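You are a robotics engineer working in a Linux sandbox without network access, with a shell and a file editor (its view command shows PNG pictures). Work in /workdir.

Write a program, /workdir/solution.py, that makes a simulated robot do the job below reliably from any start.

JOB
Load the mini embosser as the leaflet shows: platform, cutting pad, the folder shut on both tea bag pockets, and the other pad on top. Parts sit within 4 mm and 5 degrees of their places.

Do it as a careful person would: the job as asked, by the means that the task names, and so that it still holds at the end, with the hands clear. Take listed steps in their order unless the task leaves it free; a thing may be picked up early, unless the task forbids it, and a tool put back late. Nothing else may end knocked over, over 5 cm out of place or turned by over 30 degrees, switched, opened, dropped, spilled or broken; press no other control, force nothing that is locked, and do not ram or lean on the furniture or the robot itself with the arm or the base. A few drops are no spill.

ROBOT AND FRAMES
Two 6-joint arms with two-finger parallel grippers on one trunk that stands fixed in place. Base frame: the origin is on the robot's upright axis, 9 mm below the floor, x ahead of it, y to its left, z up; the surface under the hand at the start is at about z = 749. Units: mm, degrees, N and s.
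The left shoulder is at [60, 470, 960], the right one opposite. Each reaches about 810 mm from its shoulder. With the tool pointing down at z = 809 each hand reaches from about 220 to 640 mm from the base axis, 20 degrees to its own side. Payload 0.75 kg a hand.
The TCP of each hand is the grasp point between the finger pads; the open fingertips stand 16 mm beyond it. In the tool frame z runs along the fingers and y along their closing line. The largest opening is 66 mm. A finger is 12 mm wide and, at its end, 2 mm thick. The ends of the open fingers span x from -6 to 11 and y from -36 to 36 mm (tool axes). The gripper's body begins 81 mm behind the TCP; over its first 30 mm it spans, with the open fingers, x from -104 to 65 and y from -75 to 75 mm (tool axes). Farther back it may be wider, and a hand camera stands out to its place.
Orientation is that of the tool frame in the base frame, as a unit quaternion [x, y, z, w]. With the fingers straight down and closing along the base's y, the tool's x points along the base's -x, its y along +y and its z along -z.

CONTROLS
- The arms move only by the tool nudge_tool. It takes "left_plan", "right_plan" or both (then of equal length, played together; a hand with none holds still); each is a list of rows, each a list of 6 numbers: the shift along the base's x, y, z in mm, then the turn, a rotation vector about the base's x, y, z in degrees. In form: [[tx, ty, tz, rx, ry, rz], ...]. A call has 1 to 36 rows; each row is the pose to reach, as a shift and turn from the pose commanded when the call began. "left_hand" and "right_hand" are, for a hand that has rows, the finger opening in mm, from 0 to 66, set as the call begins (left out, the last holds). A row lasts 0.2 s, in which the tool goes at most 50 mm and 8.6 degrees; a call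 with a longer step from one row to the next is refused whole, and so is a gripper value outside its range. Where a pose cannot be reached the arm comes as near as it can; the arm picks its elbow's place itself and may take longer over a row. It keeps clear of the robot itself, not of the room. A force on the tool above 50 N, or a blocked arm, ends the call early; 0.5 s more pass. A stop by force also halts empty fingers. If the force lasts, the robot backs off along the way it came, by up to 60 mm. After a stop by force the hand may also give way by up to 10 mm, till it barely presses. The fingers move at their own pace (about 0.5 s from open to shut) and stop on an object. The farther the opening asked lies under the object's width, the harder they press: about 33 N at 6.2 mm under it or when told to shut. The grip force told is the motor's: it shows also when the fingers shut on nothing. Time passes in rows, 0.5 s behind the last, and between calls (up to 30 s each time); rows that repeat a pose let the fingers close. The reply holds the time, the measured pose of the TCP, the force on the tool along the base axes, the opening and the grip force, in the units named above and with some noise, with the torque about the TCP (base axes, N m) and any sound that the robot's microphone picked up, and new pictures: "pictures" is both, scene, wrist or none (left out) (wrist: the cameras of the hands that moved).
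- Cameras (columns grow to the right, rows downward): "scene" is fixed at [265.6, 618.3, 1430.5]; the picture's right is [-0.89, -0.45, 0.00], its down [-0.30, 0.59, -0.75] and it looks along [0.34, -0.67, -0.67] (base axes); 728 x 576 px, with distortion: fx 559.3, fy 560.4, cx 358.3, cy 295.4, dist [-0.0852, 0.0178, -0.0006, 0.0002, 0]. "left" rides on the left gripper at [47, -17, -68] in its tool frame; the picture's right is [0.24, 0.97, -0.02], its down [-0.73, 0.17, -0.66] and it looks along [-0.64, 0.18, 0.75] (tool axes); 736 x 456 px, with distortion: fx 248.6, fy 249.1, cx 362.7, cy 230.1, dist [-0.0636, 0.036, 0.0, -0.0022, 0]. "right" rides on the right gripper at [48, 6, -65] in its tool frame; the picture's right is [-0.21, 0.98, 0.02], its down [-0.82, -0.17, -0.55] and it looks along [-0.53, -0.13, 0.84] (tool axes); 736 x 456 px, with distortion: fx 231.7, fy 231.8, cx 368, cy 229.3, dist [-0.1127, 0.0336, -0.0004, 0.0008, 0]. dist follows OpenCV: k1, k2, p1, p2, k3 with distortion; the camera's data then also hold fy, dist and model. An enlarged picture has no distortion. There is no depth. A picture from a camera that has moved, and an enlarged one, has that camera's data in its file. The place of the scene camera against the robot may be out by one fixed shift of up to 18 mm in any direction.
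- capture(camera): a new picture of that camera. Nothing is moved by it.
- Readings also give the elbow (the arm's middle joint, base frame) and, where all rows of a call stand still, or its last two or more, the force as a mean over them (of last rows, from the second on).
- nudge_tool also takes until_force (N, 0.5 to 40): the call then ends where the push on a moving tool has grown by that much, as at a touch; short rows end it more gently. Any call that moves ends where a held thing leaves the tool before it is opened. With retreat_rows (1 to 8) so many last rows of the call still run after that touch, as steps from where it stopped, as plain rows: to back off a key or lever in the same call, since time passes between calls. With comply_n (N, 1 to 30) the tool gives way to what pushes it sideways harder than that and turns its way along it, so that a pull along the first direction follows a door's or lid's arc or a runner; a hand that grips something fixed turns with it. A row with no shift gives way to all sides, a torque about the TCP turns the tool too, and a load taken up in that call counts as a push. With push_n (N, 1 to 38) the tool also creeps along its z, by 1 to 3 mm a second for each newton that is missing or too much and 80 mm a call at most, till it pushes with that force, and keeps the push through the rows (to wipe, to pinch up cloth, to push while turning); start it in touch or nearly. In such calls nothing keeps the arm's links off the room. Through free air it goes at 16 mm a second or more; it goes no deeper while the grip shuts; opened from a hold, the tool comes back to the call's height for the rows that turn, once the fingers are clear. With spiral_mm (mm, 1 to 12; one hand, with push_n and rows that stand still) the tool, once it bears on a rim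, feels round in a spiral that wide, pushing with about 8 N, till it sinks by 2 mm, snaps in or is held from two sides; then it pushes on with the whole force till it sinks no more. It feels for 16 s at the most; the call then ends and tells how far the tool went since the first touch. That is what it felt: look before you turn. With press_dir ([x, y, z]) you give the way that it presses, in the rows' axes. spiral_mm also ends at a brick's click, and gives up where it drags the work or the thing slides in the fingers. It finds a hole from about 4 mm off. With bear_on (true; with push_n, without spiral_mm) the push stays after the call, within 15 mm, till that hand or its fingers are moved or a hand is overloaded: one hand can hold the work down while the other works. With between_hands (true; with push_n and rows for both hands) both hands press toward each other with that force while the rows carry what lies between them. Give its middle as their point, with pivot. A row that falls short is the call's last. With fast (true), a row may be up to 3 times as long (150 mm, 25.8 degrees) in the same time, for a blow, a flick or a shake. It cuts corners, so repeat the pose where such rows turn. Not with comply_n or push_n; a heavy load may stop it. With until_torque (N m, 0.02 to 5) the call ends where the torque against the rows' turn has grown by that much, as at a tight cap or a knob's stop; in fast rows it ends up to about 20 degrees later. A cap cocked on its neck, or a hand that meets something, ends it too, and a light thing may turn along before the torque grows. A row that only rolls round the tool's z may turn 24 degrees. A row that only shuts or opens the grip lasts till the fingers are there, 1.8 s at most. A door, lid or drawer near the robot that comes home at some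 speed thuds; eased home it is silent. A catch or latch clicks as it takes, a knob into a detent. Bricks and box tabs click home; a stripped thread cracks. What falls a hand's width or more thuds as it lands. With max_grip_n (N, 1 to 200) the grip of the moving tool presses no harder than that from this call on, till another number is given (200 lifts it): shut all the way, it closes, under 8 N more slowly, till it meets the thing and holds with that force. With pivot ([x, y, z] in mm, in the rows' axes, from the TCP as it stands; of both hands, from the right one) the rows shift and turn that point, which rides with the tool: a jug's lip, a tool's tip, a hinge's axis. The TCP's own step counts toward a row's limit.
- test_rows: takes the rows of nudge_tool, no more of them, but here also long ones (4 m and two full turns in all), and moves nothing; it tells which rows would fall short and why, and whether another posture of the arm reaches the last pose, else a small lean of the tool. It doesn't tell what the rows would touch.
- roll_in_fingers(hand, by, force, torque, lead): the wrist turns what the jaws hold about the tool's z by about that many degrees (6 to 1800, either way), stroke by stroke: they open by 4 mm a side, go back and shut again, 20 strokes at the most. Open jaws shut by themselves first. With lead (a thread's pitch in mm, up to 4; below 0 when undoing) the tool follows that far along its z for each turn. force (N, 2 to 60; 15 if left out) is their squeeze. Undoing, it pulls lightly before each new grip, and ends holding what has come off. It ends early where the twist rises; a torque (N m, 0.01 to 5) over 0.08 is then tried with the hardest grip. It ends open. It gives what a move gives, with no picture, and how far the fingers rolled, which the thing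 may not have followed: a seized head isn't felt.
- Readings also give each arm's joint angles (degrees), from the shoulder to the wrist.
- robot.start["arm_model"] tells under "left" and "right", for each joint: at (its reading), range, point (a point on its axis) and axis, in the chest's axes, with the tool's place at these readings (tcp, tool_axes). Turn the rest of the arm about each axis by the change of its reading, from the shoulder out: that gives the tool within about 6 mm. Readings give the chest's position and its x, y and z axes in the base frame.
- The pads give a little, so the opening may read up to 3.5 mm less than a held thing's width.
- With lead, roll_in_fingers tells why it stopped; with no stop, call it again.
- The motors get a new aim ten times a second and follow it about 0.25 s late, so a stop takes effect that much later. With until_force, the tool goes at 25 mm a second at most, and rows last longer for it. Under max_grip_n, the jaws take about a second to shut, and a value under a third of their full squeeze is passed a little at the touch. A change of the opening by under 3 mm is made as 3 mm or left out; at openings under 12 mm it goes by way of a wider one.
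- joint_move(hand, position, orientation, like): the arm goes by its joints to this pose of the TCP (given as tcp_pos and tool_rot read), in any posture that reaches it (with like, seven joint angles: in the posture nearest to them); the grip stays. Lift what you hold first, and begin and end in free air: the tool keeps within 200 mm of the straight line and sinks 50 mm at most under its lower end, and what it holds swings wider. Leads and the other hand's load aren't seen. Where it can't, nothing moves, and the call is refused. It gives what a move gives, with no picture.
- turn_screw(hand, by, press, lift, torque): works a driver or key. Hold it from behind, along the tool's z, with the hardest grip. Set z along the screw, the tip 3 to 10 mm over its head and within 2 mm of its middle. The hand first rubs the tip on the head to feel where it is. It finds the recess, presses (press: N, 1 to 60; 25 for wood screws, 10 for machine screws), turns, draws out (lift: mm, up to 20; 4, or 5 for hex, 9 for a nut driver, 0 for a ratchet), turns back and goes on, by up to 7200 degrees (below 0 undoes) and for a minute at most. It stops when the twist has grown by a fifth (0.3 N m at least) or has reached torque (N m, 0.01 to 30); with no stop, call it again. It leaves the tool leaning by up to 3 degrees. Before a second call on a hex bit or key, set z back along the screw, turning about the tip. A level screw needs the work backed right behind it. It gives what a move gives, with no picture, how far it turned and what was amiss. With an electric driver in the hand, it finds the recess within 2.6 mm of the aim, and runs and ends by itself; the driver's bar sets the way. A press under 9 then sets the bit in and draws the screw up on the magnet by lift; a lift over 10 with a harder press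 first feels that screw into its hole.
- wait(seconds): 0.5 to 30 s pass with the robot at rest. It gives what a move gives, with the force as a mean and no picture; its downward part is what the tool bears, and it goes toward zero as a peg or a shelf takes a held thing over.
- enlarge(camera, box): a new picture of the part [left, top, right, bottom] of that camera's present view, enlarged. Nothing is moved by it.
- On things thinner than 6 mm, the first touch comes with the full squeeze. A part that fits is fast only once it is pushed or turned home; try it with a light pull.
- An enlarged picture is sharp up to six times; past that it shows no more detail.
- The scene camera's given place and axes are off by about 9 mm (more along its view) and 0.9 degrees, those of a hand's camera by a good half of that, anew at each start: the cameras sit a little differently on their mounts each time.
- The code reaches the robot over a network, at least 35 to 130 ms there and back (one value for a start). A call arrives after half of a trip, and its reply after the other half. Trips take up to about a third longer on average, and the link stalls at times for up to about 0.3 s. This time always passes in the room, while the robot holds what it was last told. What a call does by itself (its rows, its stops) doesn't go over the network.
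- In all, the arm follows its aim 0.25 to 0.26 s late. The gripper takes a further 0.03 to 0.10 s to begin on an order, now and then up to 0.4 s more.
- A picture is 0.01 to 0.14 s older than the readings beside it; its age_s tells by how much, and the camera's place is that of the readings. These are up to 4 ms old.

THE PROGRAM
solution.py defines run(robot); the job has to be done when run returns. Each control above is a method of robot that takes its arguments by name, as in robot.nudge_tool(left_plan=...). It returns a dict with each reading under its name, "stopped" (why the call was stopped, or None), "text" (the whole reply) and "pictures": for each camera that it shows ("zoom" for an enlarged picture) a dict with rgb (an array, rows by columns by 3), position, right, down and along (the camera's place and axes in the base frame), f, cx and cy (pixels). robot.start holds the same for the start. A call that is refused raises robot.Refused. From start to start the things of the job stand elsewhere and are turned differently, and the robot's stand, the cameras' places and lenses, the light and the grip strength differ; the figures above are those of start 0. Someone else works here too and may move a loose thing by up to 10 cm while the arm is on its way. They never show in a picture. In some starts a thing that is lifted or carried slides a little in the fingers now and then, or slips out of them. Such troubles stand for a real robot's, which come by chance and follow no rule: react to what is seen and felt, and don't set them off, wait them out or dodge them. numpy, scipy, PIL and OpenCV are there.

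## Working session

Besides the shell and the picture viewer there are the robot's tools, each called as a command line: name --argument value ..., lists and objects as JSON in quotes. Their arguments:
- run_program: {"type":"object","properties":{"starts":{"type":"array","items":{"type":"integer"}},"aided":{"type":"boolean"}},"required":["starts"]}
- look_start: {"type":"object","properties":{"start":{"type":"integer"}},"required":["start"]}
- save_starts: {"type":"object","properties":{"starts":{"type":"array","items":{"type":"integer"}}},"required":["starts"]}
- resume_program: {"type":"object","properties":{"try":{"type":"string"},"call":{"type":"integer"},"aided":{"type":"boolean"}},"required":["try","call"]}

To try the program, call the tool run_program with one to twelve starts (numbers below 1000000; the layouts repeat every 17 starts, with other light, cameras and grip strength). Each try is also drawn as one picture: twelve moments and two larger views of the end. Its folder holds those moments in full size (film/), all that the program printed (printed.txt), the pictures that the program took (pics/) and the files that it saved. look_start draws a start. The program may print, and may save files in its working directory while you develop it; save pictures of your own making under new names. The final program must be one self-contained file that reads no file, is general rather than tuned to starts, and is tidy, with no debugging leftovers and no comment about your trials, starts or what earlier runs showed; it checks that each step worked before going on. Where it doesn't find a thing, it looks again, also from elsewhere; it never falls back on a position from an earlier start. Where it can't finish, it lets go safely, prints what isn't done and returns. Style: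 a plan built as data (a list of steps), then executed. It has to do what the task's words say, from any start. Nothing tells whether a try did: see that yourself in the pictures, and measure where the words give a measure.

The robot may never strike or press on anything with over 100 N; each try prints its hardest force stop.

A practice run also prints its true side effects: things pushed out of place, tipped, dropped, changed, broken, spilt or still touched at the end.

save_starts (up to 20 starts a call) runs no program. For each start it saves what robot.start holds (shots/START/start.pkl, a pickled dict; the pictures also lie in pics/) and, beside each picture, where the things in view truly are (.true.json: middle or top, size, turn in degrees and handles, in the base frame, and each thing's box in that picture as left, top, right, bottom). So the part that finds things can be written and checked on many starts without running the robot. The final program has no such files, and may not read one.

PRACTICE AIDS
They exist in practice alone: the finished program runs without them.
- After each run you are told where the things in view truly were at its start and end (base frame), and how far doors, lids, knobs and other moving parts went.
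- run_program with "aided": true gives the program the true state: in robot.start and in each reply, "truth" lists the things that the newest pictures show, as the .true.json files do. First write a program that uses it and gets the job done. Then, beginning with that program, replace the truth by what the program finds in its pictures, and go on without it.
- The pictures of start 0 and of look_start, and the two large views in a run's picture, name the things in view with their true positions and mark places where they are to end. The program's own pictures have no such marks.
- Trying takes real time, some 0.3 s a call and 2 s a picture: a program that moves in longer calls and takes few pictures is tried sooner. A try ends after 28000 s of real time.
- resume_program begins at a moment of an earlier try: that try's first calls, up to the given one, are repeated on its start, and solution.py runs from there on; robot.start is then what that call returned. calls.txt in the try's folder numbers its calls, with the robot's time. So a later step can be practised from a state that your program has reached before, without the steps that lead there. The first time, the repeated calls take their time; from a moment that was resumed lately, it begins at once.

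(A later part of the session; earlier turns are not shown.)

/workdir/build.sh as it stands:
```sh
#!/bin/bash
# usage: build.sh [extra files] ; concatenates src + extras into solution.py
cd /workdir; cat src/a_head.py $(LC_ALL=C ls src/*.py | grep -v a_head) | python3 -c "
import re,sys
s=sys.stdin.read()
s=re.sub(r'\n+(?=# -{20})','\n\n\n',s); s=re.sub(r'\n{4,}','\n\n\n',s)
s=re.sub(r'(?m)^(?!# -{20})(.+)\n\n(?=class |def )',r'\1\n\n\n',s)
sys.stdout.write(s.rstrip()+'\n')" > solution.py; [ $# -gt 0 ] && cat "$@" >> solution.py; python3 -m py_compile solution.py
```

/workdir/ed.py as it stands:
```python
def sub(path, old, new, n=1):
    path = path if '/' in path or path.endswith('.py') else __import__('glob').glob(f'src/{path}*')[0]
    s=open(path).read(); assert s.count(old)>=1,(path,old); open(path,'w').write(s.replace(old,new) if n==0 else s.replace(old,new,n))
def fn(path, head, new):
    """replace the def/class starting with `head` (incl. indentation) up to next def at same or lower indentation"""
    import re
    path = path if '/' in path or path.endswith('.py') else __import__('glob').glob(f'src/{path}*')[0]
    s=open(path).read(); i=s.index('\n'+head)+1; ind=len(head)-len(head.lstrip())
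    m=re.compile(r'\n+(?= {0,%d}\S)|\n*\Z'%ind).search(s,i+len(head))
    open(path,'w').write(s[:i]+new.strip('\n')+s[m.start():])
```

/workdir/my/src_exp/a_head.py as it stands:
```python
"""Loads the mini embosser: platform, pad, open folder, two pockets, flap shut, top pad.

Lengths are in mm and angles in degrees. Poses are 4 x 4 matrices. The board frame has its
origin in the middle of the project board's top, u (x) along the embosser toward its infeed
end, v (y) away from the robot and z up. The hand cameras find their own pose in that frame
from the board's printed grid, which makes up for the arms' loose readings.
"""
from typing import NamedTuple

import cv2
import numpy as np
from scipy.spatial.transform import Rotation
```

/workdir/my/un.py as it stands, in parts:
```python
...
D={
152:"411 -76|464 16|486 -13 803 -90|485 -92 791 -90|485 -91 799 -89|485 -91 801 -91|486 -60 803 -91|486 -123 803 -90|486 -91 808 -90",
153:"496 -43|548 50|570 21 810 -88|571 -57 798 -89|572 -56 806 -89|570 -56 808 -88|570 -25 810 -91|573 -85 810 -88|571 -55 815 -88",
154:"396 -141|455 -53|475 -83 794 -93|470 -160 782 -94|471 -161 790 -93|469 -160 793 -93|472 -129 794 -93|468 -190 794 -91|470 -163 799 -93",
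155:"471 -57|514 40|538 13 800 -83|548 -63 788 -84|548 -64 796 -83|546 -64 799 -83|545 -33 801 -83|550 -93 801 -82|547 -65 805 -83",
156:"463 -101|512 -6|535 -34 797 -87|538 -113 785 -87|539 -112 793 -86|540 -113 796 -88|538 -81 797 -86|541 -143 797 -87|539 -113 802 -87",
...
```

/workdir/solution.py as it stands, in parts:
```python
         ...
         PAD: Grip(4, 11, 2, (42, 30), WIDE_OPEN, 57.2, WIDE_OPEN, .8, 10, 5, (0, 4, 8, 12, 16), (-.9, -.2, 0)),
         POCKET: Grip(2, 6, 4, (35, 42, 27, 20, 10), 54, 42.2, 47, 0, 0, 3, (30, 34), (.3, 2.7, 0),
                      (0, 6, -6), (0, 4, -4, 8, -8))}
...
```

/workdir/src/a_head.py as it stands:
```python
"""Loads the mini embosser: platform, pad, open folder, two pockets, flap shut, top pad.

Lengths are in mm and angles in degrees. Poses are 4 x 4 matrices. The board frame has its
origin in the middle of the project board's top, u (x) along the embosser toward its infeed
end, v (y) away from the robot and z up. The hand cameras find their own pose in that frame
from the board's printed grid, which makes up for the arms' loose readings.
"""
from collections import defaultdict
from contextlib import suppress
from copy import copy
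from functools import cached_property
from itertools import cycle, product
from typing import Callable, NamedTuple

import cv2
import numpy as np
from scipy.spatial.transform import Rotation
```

```bash
cd /workdir && python3 - <<'E'
from ed import *
sub('j_carry','(30, 34), (.3, 2.7, 0),','(30, 34), (-.7, 2.7, 0),')
E
./build.sh && diff solution.py bak/final104.py
```

```text
1542c1542
<          POCKET: Grip(2, 6, 4, (35, 42, 27, 20, 10), 54, 42.2, 47, 0, 0, 3, (30, 34), (-.7, 2.7, 0),
---
>          POCKET: Grip(2, 6, 4, (35, 42, 27, 20, 10), 54, 42.2, 47, 0, 0, 3, (30, 34), (.3, 2.7, 0),
```

run_program --starts '[165,166,167,168,169,170,171,172,173]'

```text
start 165: the program ran to its end; ended at 489 s after 221 calls; force stops 0; side effects: none; picture: runs/105_start165/film.png
truly, at the start (base frame, mm): mini platform middle [595.0, -225.0, 763.0], turned 81.0 degrees; mini cutting pad middle [506.0, -286.0, 768.0], turned -86.0 degrees; mini embossing folder middle [349.0, 158.0, 769.0], turned -85.0 degrees; small tea bag pocket middle [368.0, -1.0, 767.0], turned -80.0 degrees; small tea bag pocket middle [378.0, -116.0, 767.0], turned -88.0 degrees; mini cutting pad middle [403.0, -294.0, 768.0], turned -84.0 degrees; mini folder flap middle [405.0, 162.0, 769.0], turned to 180.0 degrees (shut 0.0, open 180.0); mini crank middle [530.0, 29.0, 822.0], turned to -0.0 degrees (shut 0.0, open 360.0); grey project board middle [484.0, -67.0, 756.0], turned -85.0 degrees; mini embosser middle [554.0, 2.0, 805.0], turned -85.0 degrees
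truly, at the end (base frame, mm): mini platform middle [559.0, -75.0, 793.0], turned -85.0 degrees; mini cutting pad middle [559.0, -76.0, 801.0], turned -85.0 degrees; mini embossing folder middle [560.0, -74.0, 804.0], turned -86.0 degrees; small tea bag pocket middle [558.0, -45.0, 806.0], turned -84.0 degrees; small tea bag pocket middle [564.0, -107.0, 806.0], turned -86.0 degrees; mini cutting pad middle [559.0, -74.0, 810.0], turned -85.0 degrees; mini folder flap middle [560.0, -74.0, 807.0], turned to -0.0 degrees (shut 0.0, open 180.0); grey project board middle [484.0, -67.0, 756.0], turned -85.0 degrees; mini crank middle [530.0, 29.0, 822.0], turned to -0.2 degrees (shut 0.0, open 360.0); mini embosser middle [553.0, 2.0, 805.0], turned -85.0 degrees; mini roller middle [551.0, 24.0, 775.0], turned to -0.2 degrees (shut 0.0, open 360.0); leaflet middle [787.0, -2.0, 877.0], turned -80.0 degrees
truly, parts that move: mini folder flap turns from 0 (shut) to 180 (open) degrees: 180 at the start, -0 to 180 on the way, -0 at the end; mini crank turns from 0 (shut) to 360 (open) degrees: -0 at the start, -0.2 to -0 on the way, -0.2 at the end; mini roller turns from 0 (shut) to 360 (open) degrees: -0 at the start, -0.2 to -0 on the way, -0.2 at the end

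start 166: the program ran to its end; ended at 513 s after 233 calls; force stops 0; side effects: none; picture: runs/105_start166/film.png
truly, at the start (base frame, mm): mini platform middle [577.0, -267.0, 762.0], turned 83.0 degrees; mini cutting pad middle [485.0, -269.0, 767.0], turned -94.0 degrees; mini embossing folder middle [390.0, 195.0, 769.0], turned -102.0 degrees; small tea bag pocket middle [390.0, 32.0, 766.0], turned -88.0 degrees; small tea bag pocket middle [383.0, -82.0, 766.0], turned -96.0 degrees; mini cutting pad middle [382.0, -263.0, 767.0], turned -92.0 degrees; mini folder flap middle [446.0, 183.0, 769.0], turned to 180.0 degrees (shut 0.0, open 180.0); mini crank middle [554.0, 40.0, 822.0], turned to -0.0 degrees (shut 0.0, open 360.0); grey project board middle [495.0, -49.0, 755.0], turned -93.0 degrees; mini embosser middle [573.0, 9.0, 804.0], turned -93.0 degrees; mini roller middle [575.0, 32.0, 775.0], turned to -0.0 degrees (shut 0.0, open 360.0)
truly, at the end (base frame, mm): mini platform middle [569.0, -69.0, 792.0], turned -93.0 degrees; mini cutting pad middle [570.0, -68.0, 809.0], turned -93.0 degrees; mini embossing folder middle [568.0, -68.0, 803.0], turned -94.0 degrees; small tea bag pocket middle [571.0, -39.0, 805.0], turned -95.0 degrees; small tea bag pocket middle [567.0, -101.0, 805.0], turned -94.0 degrees; mini cutting pad middle [570.0, -70.0, 800.0], turned -93.0 degrees; mini folder flap middle [568.0, -68.0, 807.0], turned to -0.0 degrees (shut 0.0, open 180.0); grey project board middle [495.0, -49.0, 755.0], turned -93.0 degrees; mini crank middle [554.0, 40.0, 822.0], turned to -0.2 degrees (shut 0.0, open 360.0); mini embosser middle [573.0, 9.0, 804.0], turned -93.0 degrees; mini roller middle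 [575.0, 32.0, 775.0], turned to -0.2 degrees (shut 0.0, open 360.0); leaflet middle [771.0, -25.0, 876.0], turned -96.0 degrees
truly, parts that move: mini folder flap turns from 0 (shut) to 180 (open) degrees: 180 at the start, -0 to 180 on the way, -0 at the end; mini crank turns from 0 (shut) to 360 (open) degrees: -0 at the start, -0.2 to -0 on the way, -0.2 at the end; mini roller turns from 0 (shut) to 360 (open) degrees: -0 at the start, -0.2 to -0 on the way, -0.2 at the end

start 167: the program ran to its end; ended at 560 s after 247 calls; force stops 0; side effects: none; picture: runs/105_start167/film.png
truly, at the start (base frame, mm): mini platform middle [557.0, -350.0, 751.0], turned 80.0 degrees; mini cutting pad middle [452.0, -316.0, 756.0], turned -97.0 degrees; mini embossing folder middle [378.0, 143.0, 757.0], turned 99.0 degrees; small tea bag pocket middle [370.0, -11.0, 755.0], turned -91.0 degrees; small tea bag pocket middle [358.0, -126.0, 755.0], turned -99.0 degrees; mini cutting pad middle [350.0, -306.0, 756.0], turned -95.0 degrees; mini folder flap middle [322.0, 134.0, 757.0], turned to 180.0 degrees (shut 0.0, open 180.0); mini crank middle [535.0, -11.0, 810.0], turned to -0.0 degrees (shut 0.0, open 360.0); mini embosser middle [553.0, -43.0, 793.0], turned -96.0 degrees; mini roller middle [555.0, -20.0, 763.0], turned to -0.0 degrees (shut 0.0, open 360.0); grey project board middle [472.0, -97.0, 744.0], turned -96.0 degrees; leaflet middle [757.0, -172.0, 865.0], turned -98.0 degrees
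truly, at the end (base frame, mm): mini platform middle [545.0, -119.0, 781.0], turned -96.0 degrees; mini cutting pad middle [545.0, -119.0, 798.0], turned -96.0 degrees; mini embossing folder middle [545.0, -118.0, 792.0], turned -99.0 degrees; small tea bag pocket middle [541.0, -153.0, 793.0], turned -98.0 degrees; small tea bag pocket middle [549.0, -90.0, 793.0], turned -97.0 degrees; mini cutting pad middle [545.0, -122.0, 789.0], turned -96.0 degrees; mini folder flap middle [545.0, -118.0, 795.0], turned to -0.0 degrees (shut 0.0, open 180.0); grey project board middle [472.0, -97.0, 744.0], turned -96.0 degrees; mini crank middle [535.0, -11.0, 810.0], turned to -0.2 degrees (shut 0.0, open 360.0); mini embosser middle [553.0, -42.0, 793.0], turned -96.0 degrees; leaflet middle [757.0, -172.0, 865.0], turned -98.0 degrees
truly, parts that move: mini folder flap turns from 0 (shut) to 180 (open) degrees: 180 at the start, -0 to 180 on the way, -0 at the end; mini crank turns from 0 (shut) to 360 (open) degrees: -0 at the start, -0.2 to -0 on the way, -0.2 at the end; mini roller turns from 0 (shut) to 360 (open) degrees: -0 at the start, -0.2 to -0 on the way, -0.2 at the end

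start 168: the program ran to its end; ended at 640 s after 276 calls; force stops 0; side effects: none; picture: runs/105_start168/film.png
truly, at the start (base frame, mm): mini platform middle [622.0, -311.0, 757.0], turned -168.0 degrees; mini cutting pad middle [475.0, -256.0, 762.0], turned -90.0 degrees; mini embossing folder middle [347.0, 195.0, 763.0], turned 106.0 degrees; small tea bag pocket middle [358.0, 37.0, 761.0], turned -84.0 degrees; small tea bag pocket middle [360.0, -78.0, 761.0], turned -92.0 degrees; mini cutting pad middle [372.0, -258.0, 762.0], turned -88.0 degrees; mini folder flap middle [293.0, 179.0, 763.0], turned to 180.0 degrees (shut 0.0, open 180.0); mini crank middle [522.0, 56.0, 816.0], turned to -0.0 degrees (shut 0.0, open 360.0); mini embosser middle [543.0, 27.0, 799.0], turned -89.0 degrees; grey project board middle [469.0, -36.0, 750.0], turned -89.0 degrees
truly, at the end (base frame, mm): mini platform middle [544.0, -49.0, 787.0], turned -89.0 degrees; mini cutting pad middle [543.0, -52.0, 795.0], turned -90.0 degrees; mini embossing folder middle [543.0, -49.0, 798.0], turned -89.0 degrees; small tea bag pocket middle [545.0, -19.0, 800.0], turned -92.0 degrees; small tea bag pocket middle [544.0, -83.0, 800.0], turned -88.0 degrees; mini cutting pad middle [545.0, -51.0, 804.0], turned -89.0 degrees; mini folder flap middle [543.0, -49.0, 801.0], turned to -0.0 degrees (shut 0.0, open 180.0); grey project board middle [469.0, -36.0, 750.0], turned -89.0 degrees; mini crank middle [522.0, 56.0, 816.0], turned to -0.3 degrees (shut 0.0, open 360.0); mini embosser middle [543.0, 27.0, 799.0], turned -89.0 degrees; leaflet middle [773.0, -14.0, 871.0], turned -80.0 degrees
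truly, parts that move: mini folder flap turns from 0 (shut) to 180 (open) degrees: 180 at the start, -0 to 180 on the way, -0 at the end; mini crank turns from 0 (shut) to 360 (open) degrees: -0 at the start, -0.3 to -0 on the way, -0.3 at the end; mini roller turns from 0 (shut) to 360 (open) degrees: -0 at the start, -0.3 to -0 on the way, -0.3 at the end

start 169: the program ran to its end; ended at 531 s after 218 calls; force stops 0; side effects: none; picture: runs/105_start169/film.png
truly, at the start (base frame, mm): mini platform middle [385.0, -124.0, 761.0], turned 94.0 degrees; mini cutting pad middle [414.0, -296.0, 765.0], turned -91.0 degrees; mini embossing folder middle [298.0, 160.0, 767.0], turned -93.0 degrees; small tea bag pocket middle [301.0, -1.0, 764.0], turned -85.0 degrees; small tea bag pocket middle [301.0, -116.0, 764.0], turned -93.0 degrees; mini cutting pad middle [311.0, -296.0, 765.0], turned -89.0 degrees; mini crank middle [464.0, 16.0, 820.0], turned to -0.0 degrees (shut 0.0, open 360.0); mini folder flap middle [355.0, 157.0, 767.0], turned to 180.0 degrees (shut 0.0, open 180.0); mini embosser middle [486.0, -13.0, 803.0], turned -90.0 degrees; mini roller middle [486.0, 9.0, 773.0], turned to -0.0 degrees (shut 0.0, open 360.0); grey project board middle [411.0, -76.0, 754.0], turned -90.0 degrees; leaflet middle [701.0, -3.0, 874.0], turned -87.0 degrees
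truly, at the end (base frame, mm): mini platform middle [486.0, -90.0, 791.0], turned -90.0 degrees; mini cutting pad middle [486.0, -90.0, 799.0], turned -90.0 degrees; mini embossing folder middle [485.0, -91.0, 801.0], turned -89.0 degrees; small tea bag pocket middle [487.0, -59.0, 803.0], turned -89.0 degrees; small tea bag pocket middle [486.0, -124.0, 803.0], turned -89.0 degrees; mini cutting pad middle [486.0, -89.0, 808.0], turned -90.0 degrees; mini folder flap middle [485.0, -91.0, 805.0], turned to -0.0 degrees (shut 0.0, open 180.0); grey project board middle [411.0, -76.0, 754.0], turned -90.0 degrees; mini crank middle [464.0, 16.0, 820.0], turned to -0.2 degrees (shut 0.0, open 360.0); mini embosser middle [486.0, -13.0, 803.0], turned -90.0 degrees; leaflet middle [701.0, -3.0, 874.0], turned -87.0 degrees
truly, parts that move: mini crank turns from 0 (shut) to 360 (open) degrees: -0 at the start, -0.2 to -0 on the way, -0.2 at the end; mini folder flap turns from 0 (shut) to 180 (open) degrees: 180 at the start, -0 to 180 on the way, -0 at the end; mini roller turns from 0 (shut) to 360 (open) degrees: -0 at the start, -0.2 to -0 on the way, -0.2 at the end

start 170: the program ran to its end; ended at 546 s after 234 calls; force stops 0; side effects: none; picture: runs/105_start170/film.png
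truly, at the start (base frame, mm): mini platform middle [603.0, -328.0, 768.0], turned 96.0 degrees; mini cutting pad middle [505.0, -263.0, 772.0], turned -89.0 degrees; mini embossing folder middle [374.0, 188.0, 774.0], turned 93.0 degrees; small tea bag pocket middle [384.0, 29.0, 771.0], turned -83.0 degrees; small tea bag pocket middle [387.0, -86.0, 771.0], turned -91.0 degrees; mini cutting pad middle [402.0, -266.0, 772.0], turned -88.0 degrees; mini folder flap middle [317.0, 185.0, 774.0], turned to 180.0 degrees (shut 0.0, open 180.0); mini crank middle [548.0, 50.0, 827.0], turned to -0.0 degrees (shut 0.0, open 360.0); mini embosser middle [570.0, 21.0, 810.0], turned -88.0 degrees; mini roller middle [569.0, 44.0, 780.0], turned to -0.0 degrees (shut 0.0, open 360.0); grey project board middle [496.0, -43.0, 761.0], turned -88.0 degrees
truly, at the end (base frame, mm): mini platform middle [572.0, -56.0, 798.0], turned -88.0 degrees; mini cutting pad middle [572.0, -56.0, 806.0], turned -88.0 degrees; mini embossing folder middle [571.0, -55.0, 808.0], turned -90.0 degrees; small tea bag pocket middle [572.0, -87.0, 810.0], turned -88.0 degrees; small tea bag pocket middle [572.0, -23.0, 810.0], turned -89.0 degrees; mini cutting pad middle [572.0, -55.0, 815.0], turned -88.0 degrees; mini folder flap middle [571.0, -55.0, 812.0], turned to -0.0 degrees (shut 0.0, open 180.0); grey project board middle [496.0, -43.0, 761.0], turned -88.0 degrees; mini crank middle [548.0, 50.0, 827.0], turned to -0.2 degrees (shut 0.0, open 360.0); mini embosser middle [570.0, 21.0, 810.0], turned -88.0 degrees
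truly, parts that move: mini folder flap turns from 0 (shut) to 180 (open) degrees: 180 at the start, -0 to 180 on the way, -0 at the end; mini crank turns from 0 (shut) to 360 (open) degrees: -0 at the start, -0.2 to -0 on the way, -0.2 at the end; mini roller turns from 0 (shut) to 360 (open) degrees: -0 at the start, -0.2 to -0 on the way, -0.2 at the end

start 171: the program ran to its end; ended at 463 s after 187 calls; force stops 0; side effects: none; picture: runs/105_start171/film.png
truly, at the start (base frame, mm): mini platform middle [488.0, -397.0, 752.0], turned -93.0 degrees; mini cutting pad middle [387.0, -361.0, 757.0], turned -94.0 degrees; mini embossing folder middle [292.0, 102.0, 758.0], turned -89.0 degrees; small tea bag pocket middle [291.0, -60.0, 756.0], turned -88.0 degrees; small tea bag pocket middle [284.0, -175.0, 756.0], turned -96.0 degrees; mini cutting pad middle [284.0, -355.0, 757.0], turned -92.0 degrees; mini crank middle [455.0, -53.0, 811.0], turned to -0.0 degrees (shut 0.0, open 360.0); mini folder flap middle [349.0, 103.0, 758.0], turned to 180.0 degrees (shut 0.0, open 180.0); mini embosser middle [475.0, -83.0, 794.0], turned -93.0 degrees; mini roller middle [476.0, -61.0, 764.0], turned to -0.0 degrees (shut 0.0, open 360.0); grey project board middle [396.0, -141.0, 745.0], turned -93.0 degrees; leaflet middle [700.0, -87.0, 866.0], turned -103.0 degrees
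truly, at the end (base frame, mm): mini platform middle [469.0, -161.0, 782.0], turned -93.0 degrees; mini cutting pad middle [469.0, -160.0, 790.0], turned -93.0 degrees; mini embossing folder middle [469.0, -160.0, 793.0], turned -94.0 degrees; small tea bag pocket middle [466.0, -191.0, 794.0], turned -93.0 degrees; small tea bag pocket middle [472.0, -129.0, 794.0], turned -92.0 degrees; mini cutting pad middle [471.0, -160.0, 799.0], turned -93.0 degrees; mini folder flap middle [469.0, -160.0, 796.0], turned to -0.0 degrees (shut 0.0, open 180.0); grey project board middle [396.0, -141.0, 745.0], turned -93.0 degrees; mini crank middle [455.0, -53.0, 811.0], turned to -0.1 degrees (shut 0.0, open 360.0); mini embosser middle [475.0, -83.0, 794.0], turned -93.0 degrees; mini roller middle [476.0, -61.0, 764.0], turned to -0.1 degrees (shut 0.0, open 360.0)
truly, parts that move: mini crank turns from 0 (shut) to 360 (open) degrees: -0 at the start, -0.1 to -0 on the way, -0.1 at the end; mini folder flap turns from 0 (shut) to 180 (open) degrees: 180 at the start, -0 to 180 on the way, -0 at the end; mini roller turns from 0 (shut) to 360 (open) degrees: -0 at the start, -0.1 to -0 on the way, -0.1 at the end

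start 172: the program ran to its end; ended at 704 s after 321 calls; force stops 0; side effects: none; picture: runs/105_start172/film.png
truly, at the start (base frame, mm): mini platform middle [612.0, -231.0, 758.0], turned 86.0 degrees; mini cutting pad middle [499.0, -276.0, 763.0], turned -84.0 degrees; mini embossing folder middle [332.0, 167.0, 764.0], turned 94.0 degrees; small tea bag pocket middle [353.0, 5.0, 762.0], turned -78.0 degrees; small tea bag pocket middle [366.0, -110.0, 762.0], turned -86.0 degrees; mini cutting pad middle [397.0, -287.0, 763.0], turned -82.0 degrees; mini folder flap middle [275.0, 163.0, 764.0], turned to 180.0 degrees (shut 0.0, open 180.0); mini crank middle [514.0, 40.0, 818.0], turned to -0.0 degrees (shut 0.0, open 360.0); mini embosser middle [538.0, 13.0, 800.0], turned -83.0 degrees; grey project board middle [471.0, -57.0, 751.0], turned -83.0 degrees; leaflet middle [745.0, -4.0, 872.0], turned -81.0 degrees
truly, at the end (base frame, mm): mini platform middle [547.0, -64.0, 788.0], turned -84.0 degrees; mini cutting pad middle [547.0, -65.0, 805.0], turned -83.0 degrees; mini embossing folder middle [547.0, -61.0, 799.0], turned -85.0 degrees; small tea bag pocket middle [545.0, -31.0, 801.0], turned -84.0 degrees; small tea bag pocket middle [550.0, -93.0, 801.0], turned -82.0 degrees; mini cutting pad middle [547.0, -64.0, 796.0], turned -83.0 degrees; mini folder flap middle [547.0, -61.0, 803.0], turned to -0.0 degrees (shut 0.0, open 180.0); grey project board middle [471.0, -57.0, 751.0], turned -83.0 degrees; mini crank middle [514.0, 40.0, 818.0], turned to -0.4 degrees (shut 0.0, open 360.0); mini embosser middle [538.0, 14.0, 800.0], turned -83.0 degrees; leaflet middle [745.0, -4.0, 872.0], turned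 -81.0 degrees
truly, parts that move: mini folder flap turns from 0 (shut) to 180 (open) degrees: 180 at the start, -0 to 180 on the way, -0 at the end; mini crank turns from 0 (shut) to 360 (open) degrees: -0 at the start, -0.4 to -0 on the way, -0.4 at the end; mini roller turns from 0 (shut) to 360 (open) degrees: -0 at the start, -0.4 to -0 on the way, -0.4 at the end
the outer pocket in the folder: the fingers do not hold the pocket

start 173: the program ran to its end; ended at 561 s after 246 calls; force stops 0; side effects: none; picture: runs/105_start173/film.png
truly, at the start (base frame, mm): mini platform middle [569.0, -313.0, 755.0], turned 99.0 degrees; mini cutting pad middle [479.0, -320.0, 760.0], turned -88.0 degrees; mini embossing folder middle [339.0, 125.0, 761.0], turned 92.0 degrees; small tea bag pocket middle [349.0, -32.0, 759.0], turned -82.0 degrees; small tea bag pocket middle [356.0, -147.0, 759.0], turned -90.0 degrees; mini cutting pad middle [376.0, -326.0, 760.0], turned -86.0 degrees; mini folder flap middle [282.0, 123.0, 761.0], turned to 180.0 degrees (shut 0.0, open 180.0); grey project board middle [463.0, -101.0, 748.0], turned -87.0 degrees; mini crank middle [512.0, -6.0, 814.0], turned to -0.0 degrees (shut 0.0, open 360.0); mini embosser middle [535.0, -34.0, 797.0], turned -87.0 degrees; mini roller middle [533.0, -12.0, 767.0], turned to -0.0 degrees (shut 0.0, open 360.0)
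truly, at the end (base frame, mm): mini platform middle [539.0, -112.0, 785.0], turned -87.0 degrees; mini cutting pad middle [539.0, -111.0, 802.0], turned -86.0 degrees; mini embossing folder middle [539.0, -113.0, 796.0], turned -87.0 degrees; small tea bag pocket middle [538.0, -81.0, 797.0], turned -86.0 degrees; small tea bag pocket middle [543.0, -145.0, 797.0], turned -87.0 degrees; mini cutting pad middle [539.0, -112.0, 793.0], turned -86.0 degrees; mini folder flap middle [539.0, -113.0, 799.0], turned to -0.0 degrees (shut 0.0, open 180.0); grey project board middle [463.0, -101.0, 748.0], turned -87.0 degrees; mini crank middle [512.0, -6.0, 814.0], turned to -0.2 degrees (shut 0.0, open 360.0); mini embosser middle [535.0, -34.0, 797.0], turned -87.0 degrees; mini roller middle [533.0, -12.0, 767.0], turned to -0.2 degrees (shut 0.0, open 360.0)
truly, parts that move: mini folder flap turns from 0 (shut) to 180 (open) degrees: 180 at the start, -0 to 180 on the way, -0 at the end; mini crank turns from 0 (shut) to 360 (open) degrees: -0 at the start, -0.2 to -0 on the way, -0.2 at the end; mini roller turns from 0 (shut) to 360 (open) degrees: -0 at the start, -0.2 to -0 on the way, -0.2 at the end
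```

```bash
cd /workdir && cat > my/un2.py <<'E'
D.update({
165:"484 -67|530 29|553 2 805 -85|559 -75 793 -85|559 -76 801 -85|560 -74 804 -86|558 -45 806 -84|564 -107 806 -86|559 -74 810 -85",
166:"495 -49|554 40|573 9 804 -93|569 -69 792 -93|570 -68 809 -93|568 -68 803 -94|571 -39 805 -95|567 -101 805 -94|570 -70 800 -93",
167:"472 -97|535 -11|553 -42 793 -96|545 -119 781 -96|545 -119 798 -96|545 -118 792 -99|541 -153 793 -98|549 -90 793 -97|545 -122 789 -96",
168:"469 -36|522 56|543 27 799 -89|544 -49 787 -89|543 -52 795 -90|543 -49 798 -89|545 -19 800 -92|544 -83 800 -88|545 -51 804 -89",
169:"411 -76|464 16|486 -13 803 -90|486 -90 791 -90|486 -90 799 -90|485 -91 801 -89|487 -59 803 -89|486 -124 803 -89|486 -89 808 -90",
170:"496 -43|548 50|570 21 810 -88|572 -56 798 -88|572 -56 806 -88|571 -55 808 -90|572 -87 810 -88|572 -23 810 -89|572 -55 815 -88",
171:"396 -141|455 -53|475 -83 794 -93|469 -161 782 -93|469 -160 790 -93|469 -160 793 -94|466 -191 794 -93|472 -129 794 -92|471 -160 799 -93",
172:"471 -57|514 40|538 14 800 -83|547 -64 788 -84|547 -65 805 -83|547 -61 799 -85|545 -31 801 -84|550 -93 801 -82|547 -64 796 -83",
173:"463 -101|512 -6|535 -34 797 -87|539 -112 785 -87|539 -111 802 -86|539 -113 796 -87|538 -81 797 -86|543 -145 797 -87|539 -112 793 -86",
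})
E
python3 my/un.py 13
```

```text
165 pla(-0.3 -0.7 0) pad(0.7 -0.8 0) fol(-1.2 0.3 -1) in(1.2 0.9 1) out(0.6 1.5 -1) top(-1.3 -0.6 0) z [-12, -4, -1, 1, 1, 5] worst 1.6 mm 1 deg
166 pla(0.6 0.1 0) pad(1.5 1.1 0) fol(-0.3 -1.0 -1) in(1.9 0.5 -2) out(1.3 -0.2 -1) top(-0.4 1.0 0) z [-12, -4, -1, 1, 1, 5] worst 2.0 mm 2 deg
167 pla(-0.1 0.1 0) pad(2.9 0.4 0) fol(-1.1 -0.0 -3) in(2.1 1.0 -1) out(2.7 -0.3 -2) top(-0.1 0.1 0) z [-12, -4, -1, 0, 0, 5] worst 2.9 mm 3 deg
168 pla(-1.5 -0.3 0) pad(1.5 -1.4 -1) fol(-1.5 -1.3 0) in(-0.1 1.2 -3) out(1.1 -0.9 1) top(0.5 0.6 0) z [-12, -4, -1, 1, 1, 5] worst 2.0 mm 3 deg
169 pla(-0.5 -0.0 0) pad(-0.5 -0.0 0) fol(0.5 -1.0 1) in(-0.1 1.0 1) out(2.1 -0.0 1) top(-1.5 -0.0 0) z [-12, -4, -2, 0, 0, 5] worst 2.1 mm 1 deg
170 pla(-0.5 -0.7 0) pad(-0.5 -0.7 0) fol(-1.5 -1.7 -2) in(-2.1 0.5 -1) out(-0.9 -1.8 0) top(-1.5 -0.7 0) z [-12, -4, -2, 0, 0, 5] worst 2.2 mm 2 deg
171 pla(0.7 -1.9 0) pad(-0.3 -2.0 0) fol(-0.3 -2.0 -1) in(-0.0 -0.6 1) out(-0.6 -3.3 0) top(-0.4 0.0 0) z [-12, -4, -1, 0, 0, 5] worst 3.4 mm 1 deg
172 pla(1.0 -0.6 -1) pad(1.0 -0.6 0) fol(-2.0 -0.2 -2) in(-0.6 1.5 -1) out(-1.2 -1.1 1) top(2.0 -0.7 0) z [-12, -4, -1, 1, 1, 5] worst 2.1 mm 2 deg
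173 pla(0.6 -0.1 0) pad(0.6 -0.1 1) fol(1.6 -0.1 0) in(1.0 0.5 1) out(2.4 2.2 0) top(-0.4 -0.0 1) z [-12, -4, -1, 0, 0, 5] worst 3.2 mm 1 deg
```

run_program --starts '[174,175,176,177,178,179,214,181]'

```text
start 174: the program ran to its end; ended at 492 s after 197 calls; force stops 0; side effects: none; picture: runs/106_start174/film.png
truly, at the start (base frame, mm): mini platform middle [594.0, -383.0, 761.0], turned -80.0 degrees; mini cutting pad middle [470.0, -317.0, 766.0], turned -90.0 degrees; mini embossing folder middle [346.0, 137.0, 767.0], turned 103.0 degrees; small tea bag pocket middle [352.0, -24.0, 765.0], turned -84.0 degrees; small tea bag pocket middle [354.0, -139.0, 765.0], turned -92.0 degrees; mini cutting pad middle [367.0, -319.0, 766.0], turned -88.0 degrees; mini folder flap middle [291.0, 124.0, 767.0], turned to 180.0 degrees (shut 0.0, open 180.0); mini crank middle [515.0, -4.0, 820.0], turned to -0.0 degrees (shut 0.0, open 360.0); mini embosser middle [537.0, -33.0, 803.0], turned -89.0 degrees; mini roller middle [536.0, -10.0, 773.0], turned to -0.0 degrees (shut 0.0, open 360.0); grey project board middle [463.0, -97.0, 754.0], turned -89.0 degrees
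truly, at the end (base frame, mm): mini platform middle [539.0, -111.0, 791.0], turned -89.0 degrees; mini cutting pad middle [539.0, -111.0, 799.0], turned -89.0 degrees; mini embossing folder middle [538.0, -110.0, 802.0], turned -89.0 degrees; small tea bag pocket middle [538.0, -78.0, 803.0], turned -87.0 degrees; small tea bag pocket middle [537.0, -141.0, 803.0], turned -88.0 degrees; mini cutting pad middle [537.0, -111.0, 808.0], turned -89.0 degrees; mini folder flap middle [538.0, -110.0, 805.0], turned to -0.0 degrees (shut 0.0, open 180.0); grey project board middle [463.0, -97.0, 754.0], turned -89.0 degrees; mini crank middle [515.0, -4.0, 820.0], turned to -0.2 degrees (shut 0.0, open 360.0); mini embosser middle [537.0, -33.0, 803.0], turned -89.0 degrees; leaflet middle [769.0, -90.0, 875.0], turned -96.0 degrees
truly, parts that move: mini folder flap turns from 0 (shut) to 180 (open) degrees: 180 at the start, -0 to 180 on the way, -0 at the end; mini crank turns from 0 (shut) to 360 (open) degrees: -0 at the start, -0.2 to -0 on the way, -0.2 at the end; mini roller turns from 0 (shut) to 360 (open) degrees: -0 at the start, -0.2 to -0 on the way, -0.2 at the end

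start 175: the program ran to its end; ended at 613 s after 266 calls; force stops 0; side effects: none; picture: runs/106_start175/film.png
truly, at the start (base frame, mm): mini platform middle [443.0, -326.0, 750.0], turned -95.0 degrees; mini cutting pad middle [364.0, -317.0, 754.0], turned -93.0 degrees; mini embossing folder middle [259.0, 142.0, 756.0], turned -92.0 degrees; small tea bag pocket middle [260.0, -18.0, 753.0], turned -87.0 degrees; small tea bag pocket middle [257.0, -133.0, 753.0], turned -95.0 degrees; mini cutting pad middle [261.0, -314.0, 754.0], turned -91.0 degrees; mini crank middle [425.0, -7.0, 809.0], turned to -0.0 degrees (shut 0.0, open 360.0); mini embosser middle [445.0, -37.0, 792.0], turned -92.0 degrees; mini roller middle [445.0, -14.0, 762.0], turned to -0.0 degrees (shut 0.0, open 360.0); mini folder flap middle [316.0, 140.0, 756.0], turned to 180.0 degrees (shut 0.0, open 180.0); grey project board middle [368.0, -97.0, 743.0], turned -92.0 degrees; leaflet middle [664.0, -143.0, 863.0], turned -90.0 degrees
truly, at the end (base frame, mm): mini platform middle [442.0, -114.0, 780.0], turned -92.0 degrees; mini cutting pad middle [442.0, -114.0, 788.0], turned -91.0 degrees; mini embossing folder middle [441.0, -111.0, 790.0], turned -93.0 degrees; small tea bag pocket middle [440.0, -150.0, 792.0], turned -90.0 degrees; small tea bag pocket middle [446.0, -86.0, 792.0], turned -87.0 degrees; mini cutting pad middle [442.0, -115.0, 797.0], turned -91.0 degrees; mini folder flap middle [441.0, -111.0, 794.0], turned to -0.0 degrees (shut 0.0, open 180.0); grey project board middle [368.0, -97.0, 743.0], turned -92.0 degrees; mini crank middle [425.0, -7.0, 809.0], turned to -0.2 degrees (shut 0.0, open 360.0); mini embosser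 middle [445.0, -37.0, 792.0], turned -92.0 degrees; leaflet middle [664.0, -143.0, 863.0], turned -90.0 degrees
truly, parts that move: mini crank turns from 0 (shut) to 360 (open) degrees: -0 at the start, -0.2 to -0 on the way, -0.2 at the end; mini roller turns from 0 (shut) to 360 (open) degrees: -0 at the start, -0.2 to -0 on the way, -0.2 at the end; mini folder flap turns from 0 (shut) to 180 (open) degrees: 180 at the start, -0 to 180 on the way, -0 at the end
the inner pocket in the folder: the pocket is not in the hand
The pockets could not be brought wholly within their tolerance.

start 176: the program ran to its end; ended at 514 s after 229 calls; force stops 0; side effects: none; picture: runs/106_start176/film.png
truly, at the start (base frame, mm): mini platform middle [502.0, -410.0, 758.0], turned 81.0 degrees; mini cutting pad middle [417.0, -393.0, 763.0], turned -97.0 degrees; mini embossing folder middle [351.0, 73.0, 764.0], turned 84.0 degrees; small tea bag pocket middle [336.0, -88.0, 762.0], turned -91.0 degrees; small tea bag pocket middle [324.0, -202.0, 762.0], turned -99.0 degrees; mini cutting pad middle [315.0, -382.0, 763.0], turned -95.0 degrees; mini folder flap middle [295.0, 78.0, 764.0], turned to 180.0 degrees (shut 0.0, open 180.0); mini crank middle [501.0, -88.0, 817.0], turned to -0.0 degrees (shut 0.0, open 360.0); mini embosser middle [518.0, -120.0, 800.0], turned -96.0 degrees; mini roller middle [521.0, -97.0, 770.0], turned to -0.0 degrees (shut 0.0, open 360.0); grey project board middle [437.0, -174.0, 751.0], turned -96.0 degrees
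truly, at the end (base frame, mm): mini platform middle [510.0, -197.0, 788.0], turned -96.0 degrees; mini cutting pad middle [510.0, -196.0, 796.0], turned -96.0 degrees; mini embossing folder middle [510.0, -197.0, 799.0], turned -97.0 degrees; small tea bag pocket middle [506.0, -229.0, 800.0], turned -94.0 degrees; small tea bag pocket middle [512.0, -166.0, 800.0], turned -97.0 degrees; mini cutting pad middle [510.0, -197.0, 805.0], turned -96.0 degrees; mini folder flap middle [510.0, -197.0, 802.0], turned to -0.0 degrees (shut 0.0, open 180.0); grey project board middle [437.0, -174.0, 751.0], turned -96.0 degrees; mini crank middle [501.0, -88.0, 817.0], turned to -0.2 degrees (shut 0.0, open 360.0); mini embosser middle [518.0, -120.0, 800.0], turned -96.0 degrees; mini roller middle [521.0, -97.0, 770.0], turned to -0.2 degrees (shut 0.0, open 360.0)
truly, parts that move: mini folder flap turns from 0 (shut) to 180 (open) degrees: 180 at the start, -0 to 180 on the way, -0 at the end; mini crank turns from 0 (shut) to 360 (open) degrees: -0 at the start, -0.2 to -0 on the way, -0.2 at the end; mini roller turns from 0 (shut) to 360 (open) degrees: -0 at the start, -0.2 to -0 on the way, -0.2 at the end

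start 177: the program ran to its end; ended at 670 s after 294 calls; force stops 0; side effects: none; picture: runs/106_start177/film.png
truly, at the start (base frame, mm): mini platform middle [566.0, -318.0, 758.0], turned 80.0 degrees; mini cutting pad middle [480.0, -308.0, 763.0], turned -93.0 degrees; mini embossing folder middle [379.0, 147.0, 765.0], turned 91.0 degrees; small tea bag pocket middle [378.0, -9.0, 762.0], turned -87.0 degrees; small tea bag pocket middle [374.0, -124.0, 762.0], turned -95.0 degrees; mini cutting pad middle [377.0, -304.0, 763.0], turned -91.0 degrees; mini folder flap middle [322.0, 147.0, 765.0], turned to 180.0 degrees (shut 0.0, open 180.0); mini crank middle [543.0, 2.0, 818.0], turned to -0.0 degrees (shut 0.0, open 360.0); mini embosser middle [563.0, -28.0, 800.0], turned -92.0 degrees; mini roller middle [563.0, -6.0, 771.0], turned to -0.0 degrees (shut 0.0, open 360.0); grey project board middle [485.0, -88.0, 751.0], turned -92.0 degrees
truly, at the end (base frame, mm): mini platform middle [559.0, -107.0, 788.0], turned -92.0 degrees; mini cutting pad middle [559.0, -106.0, 805.0], turned -92.0 degrees; mini embossing folder middle [560.0, -106.0, 799.0], turned -92.0 degrees; small tea bag pocket middle [558.0, -135.0, 801.0], turned -92.0 degrees; small tea bag pocket middle [562.0, -73.0, 801.0], turned -91.0 degrees; mini cutting pad middle [559.0, -108.0, 796.0], turned -93.0 degrees; mini folder flap middle [560.0, -106.0, 803.0], turned to -0.0 degrees (shut 0.0, open 180.0); grey project board middle [485.0, -88.0, 751.0], turned -92.0 degrees; mini crank middle [543.0, 2.0, 818.0], turned to -0.3 degrees (shut 0.0, open 360.0); mini embosser middle [563.0, -28.0, 800.0], turned -92.0 degrees
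truly, parts that move: mini folder flap turns from 0 (shut) to 180 (open) degrees: 180 at the start, -0 to 180 on the way, -0 at the end; mini crank turns from 0 (shut) to 360 (open) degrees: -0 at the start, -0.3 to -0 on the way, -0.3 at the end; mini roller turns from 0 (shut) to 360 (open) degrees: -0 at the start, -0.3 to -0 on the way, -0.3 at the end
a cutting pad on the platform: the right arm did not get there: stopped in row 6 (right hand): the held thing left the tool; the commanded pose is now the measured one
the inner pocket in the folder: the pocket is not in the hand
the other pad on top: the cutting pad is no longer where it was

start 178: the program ran to its end; ended at 670 s after 315 calls; force stops 0; side effects: none; picture: runs/106_start178/film.png
truly, at the start (base frame, mm): mini platform middle [656.0, -372.0, 762.0], turned -68.0 degrees; mini cutting pad middle [506.0, -302.0, 767.0], turned -89.0 degrees; mini embossing folder middle [368.0, 149.0, 769.0], turned -102.0 degrees; small tea bag pocket middle [383.0, -11.0, 766.0], turned -83.0 degrees; small tea bag pocket middle [387.0, -126.0, 766.0], turned -91.0 degrees; mini cutting pad middle [403.0, -306.0, 767.0], turned -87.0 degrees; mini folder flap middle [424.0, 137.0, 769.0], turned to 180.0 degrees (shut 0.0, open 180.0); mini crank middle [546.0, 11.0, 822.0], turned to -0.0 degrees (shut 0.0, open 360.0); mini embosser middle [568.0, -18.0, 805.0], turned -88.0 degrees; mini roller middle [567.0, 5.0, 775.0], turned to -0.0 degrees (shut 0.0, open 360.0); grey project board middle [495.0, -82.0, 756.0], turned -88.0 degrees
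truly, at the end (base frame, mm): mini platform middle [571.0, -95.0, 792.0], turned -88.0 degrees; mini cutting pad middle [571.0, -95.0, 801.0], turned -88.0 degrees; mini embossing folder middle [569.0, -95.0, 803.0], turned -87.0 degrees; small tea bag pocket middle [573.0, -126.0, 805.0], turned -87.0 degrees; small tea bag pocket middle [570.0, -62.0, 805.0], turned -89.0 degrees; mini cutting pad middle [570.0, -95.0, 809.0], turned -88.0 degrees; mini folder flap middle [569.0, -95.0, 807.0], turned to -0.0 degrees (shut 0.0, open 180.0); grey project board middle [495.0, -82.0, 756.0], turned -88.0 degrees; mini crank middle [546.0, 11.0, 822.0], turned to -0.3 degrees (shut 0.0, open 360.0); mini embosser middle [568.0, -17.0, 805.0], turned -88.0 degrees; mini roller middle [567.0, 5.0, 775.0], turned to -0.3 degrees (shut 0.0, open 360.0); leaflet middle [809.0, -63.0, 876.0], turned -84.0 degrees
truly, parts that move: mini folder flap turns from 0 (shut) to 180 (open) degrees: 180 at the start, -0 to 180 on the way, -0 at the end; mini crank turns from 0 (shut) to 360 (open) degrees: -0 at the start, -0.3 to -0 on the way, -0.3 at the end; mini roller turns from 0 (shut) to 360 (open) degrees: -0 at the start, -0.3 to -0 on the way, -0.3 at the end
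the platform on the embosser's bed: the right arm did not get there: stopped in row 6 (right hand): the held thing left the tool; the commanded pose is now the measured one
the platform on the embosser's bed: the platform is no longer where it was
a cutting pad on the platform: the right arm did not get there: stopped in row 14 (right hand): the held thing left the tool; the commanded pose is now the measured one

start 179: the program ran to its end; ended at 528 s after 211 calls; force stops 0; side effects: none; picture: runs/106_start179/film.png
truly, at the start (base frame, mm): mini platform middle [518.0, -455.0, 760.0], turned -59.0 degrees; mini cutting pad middle [405.0, -338.0, 765.0], turned -97.0 degrees; mini embossing folder middle [333.0, 125.0, 767.0], turned -99.0 degrees; small tea bag pocket middle [323.0, -33.0, 764.0], turned -91.0 degrees; small tea bag pocket middle [312.0, -147.0, 764.0], turned -99.0 degrees; mini cutting pad middle [303.0, -327.0, 765.0], turned -95.0 degrees; grey project board middle [425.0, -119.0, 754.0], turned -96.0 degrees; mini folder flap middle [389.0, 116.0, 767.0], turned to 180.0 degrees (shut 0.0, open 180.0); mini crank middle [488.0, -33.0, 820.0], turned to -0.0 degrees (shut 0.0, open 360.0); mini embosser middle [506.0, -64.0, 803.0], turned -96.0 degrees
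truly, at the end (base frame, mm): mini platform middle [499.0, -141.0, 790.0], turned -96.0 degrees; mini cutting pad middle [498.0, -142.0, 799.0], turned -96.0 degrees; mini embossing folder middle [500.0, -142.0, 801.0], turned -96.0 degrees; small tea bag pocket middle [496.0, -174.0, 803.0], turned -95.0 degrees; small tea bag pocket middle [502.0, -110.0, 803.0], turned -99.0 degrees; mini cutting pad middle [498.0, -141.0, 807.0], turned -95.0 degrees; mini folder flap middle [500.0, -142.0, 805.0], turned to -0.0 degrees (shut 0.0, open 180.0); grey project board middle [425.0, -119.0, 754.0], turned -96.0 degrees; mini crank middle [488.0, -33.0, 820.0], turned to -0.2 degrees (shut 0.0, open 360.0); mini embosser middle [506.0, -64.0, 803.0], turned -96.0 degrees
truly, parts that move: mini folder flap turns from 0 (shut) to 180 (open) degrees: 180 at the start, -0 to 180 on the way, -0 at the end; mini crank turns from 0 (shut) to 360 (open) degrees: -0 at the start, -0.2 to -0 on the way, -0.2 at the end; mini roller turns from 0 (shut) to 360 (open) degrees: -0 at the start, -0.2 to -0 on the way, -0.2 at the end
the inner pocket in the folder: the right arm cannot reach [  17. -104.    6.]

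start 214: the program ran to its end; ended at 678 s after 289 calls; force stops 0; side effects: none; picture: runs/106_start214/film.png
truly, at the start (base frame, mm): mini platform middle [619.0, -229.0, 758.0], turned 84.0 degrees; mini cutting pad middle [526.0, -232.0, 763.0], turned -86.0 degrees; mini embossing folder middle [374.0, 211.0, 765.0], turned 86.0 degrees; small tea bag pocket middle [389.0, 53.0, 762.0], turned -80.0 degrees; small tea bag pocket middle [398.0, -62.0, 762.0], turned -88.0 degrees; mini cutting pad middle [423.0, -241.0, 763.0], turned -84.0 degrees; mini folder flap middle [317.0, 215.0, 765.0], turned to 180.0 degrees (shut 0.0, open 180.0); grey project board middle [505.0, -13.0, 751.0], turned -85.0 degrees; mini crank middle [551.0, 83.0, 818.0], turned to -0.0 degrees (shut 0.0, open 360.0); mini embosser middle [574.0, 55.0, 800.0], turned -85.0 degrees; mini roller middle [572.0, 78.0, 771.0], turned to -0.0 degrees (shut 0.0, open 360.0)
truly, at the end (base frame, mm): mini platform middle [582.0, -23.0, 788.0], turned -85.0 degrees; mini cutting pad middle [583.0, -23.0, 796.0], turned -85.0 degrees; mini embossing folder middle [581.0, -22.0, 799.0], turned -85.0 degrees; small tea bag pocket middle [578.0, 10.0, 801.0], turned -86.0 degrees; small tea bag pocket middle [584.0, -54.0, 801.0], turned -88.0 degrees; mini cutting pad middle [578.0, -22.0, 805.0], turned -85.0 degrees; mini folder flap middle [581.0, -22.0, 803.0], turned to -0.0 degrees (shut 0.0, open 180.0); grey project board middle [505.0, -13.0, 751.0], turned -85.0 degrees; mini crank middle [551.0, 83.0, 818.0], turned to -0.3 degrees (shut 0.0, open 360.0); mini embosser middle [574.0, 56.0, 800.0], turned -85.0 degrees; leaflet middle [787.0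, 131.0, 872.0], turned -89.0 degrees
truly, parts that move: mini folder flap turns from 0 (shut) to 180 (open) degrees: 180 at the start, -0 to 180 on the way, -0 at the end; mini crank turns from 0 (shut) to 360 (open) degrees: -0 at the start, -0.3 to -0 on the way, -0.3 at the end; mini roller turns from 0 (shut) to 360 (open) degrees: -0 at the start, -0.3 to -0 on the way, -0.3 at the end

start 181: the program ran to its end; ended at 598 s after 250 calls; force stops 0; side effects: none; picture: runs/106_start181/film.png
truly, at the start (base frame, mm): mini platform middle [534.0, -356.0, 752.0], turned 89.0 degrees; mini cutting pad middle [450.0, -351.0, 757.0], turned -94.0 degrees; mini embossing folder middle [359.0, 108.0, 759.0], turned 96.0 degrees; small tea bag pocket middle [354.0, -50.0, 756.0], turned -88.0 degrees; small tea bag pocket middle [347.0, -165.0, 756.0], turned -96.0 degrees; mini cutting pad middle [347.0, -345.0, 757.0], turned -92.0 degrees; mini folder flap middle [303.0, 102.0, 759.0], turned to 180.0 degrees (shut 0.0, open 180.0); mini crank middle [519.0, -42.0, 812.0], turned to -0.0 degrees (shut 0.0, open 360.0); grey project board middle [460.0, -131.0, 745.0], turned -93.0 degrees; mini embosser middle [538.0, -73.0, 794.0], turned -93.0 degrees; mini roller middle [539.0, -50.0, 765.0], turned to -0.0 degrees (shut 0.0, open 360.0)
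truly, at the end (base frame, mm): mini platform middle [535.0, -151.0, 782.0], turned -93.0 degrees; mini cutting pad middle [535.0, -152.0, 790.0], turned -93.0 degrees; mini embossing folder middle [532.0, -149.0, 793.0], turned -94.0 degrees; small tea bag pocket middle [531.0, -182.0, 795.0], turned -92.0 degrees; small tea bag pocket middle [534.0, -120.0, 795.0], turned -94.0 degrees; mini cutting pad middle [534.0, -152.0, 799.0], turned -94.0 degrees; mini folder flap middle [532.0, -149.0, 797.0], turned to -0.0 degrees (shut 0.0, open 180.0); grey project board middle [460.0, -131.0, 745.0], turned -93.0 degrees; mini crank middle [519.0, -42.0, 812.0], turned to -0.3 degrees (shut 0.0, open 360.0); mini embosser middle [538.0, -73.0, 794.0], turned -93.0 degrees; mini roller middle [539.0, -50.0, 765.0], turned to -0.3 degrees (shut 0.0, open 360.0); leaflet middle [762.0, -123.0, 866.0], turned -101.0 degrees
truly, parts that move: mini folder flap turns from 0 (shut) to 180 (open) degrees: 180 at the start, -0 to 180 on the way, -0 at the end; mini crank turns from 0 (shut) to 360 (open) degrees: -0 at the start, -0.3 to -0 on the way, -0.3 at the end; mini roller turns from 0 (shut) to 360 (open) degrees: -0 at the start, -0.3 to -0 on the way, -0.3 at the end
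```

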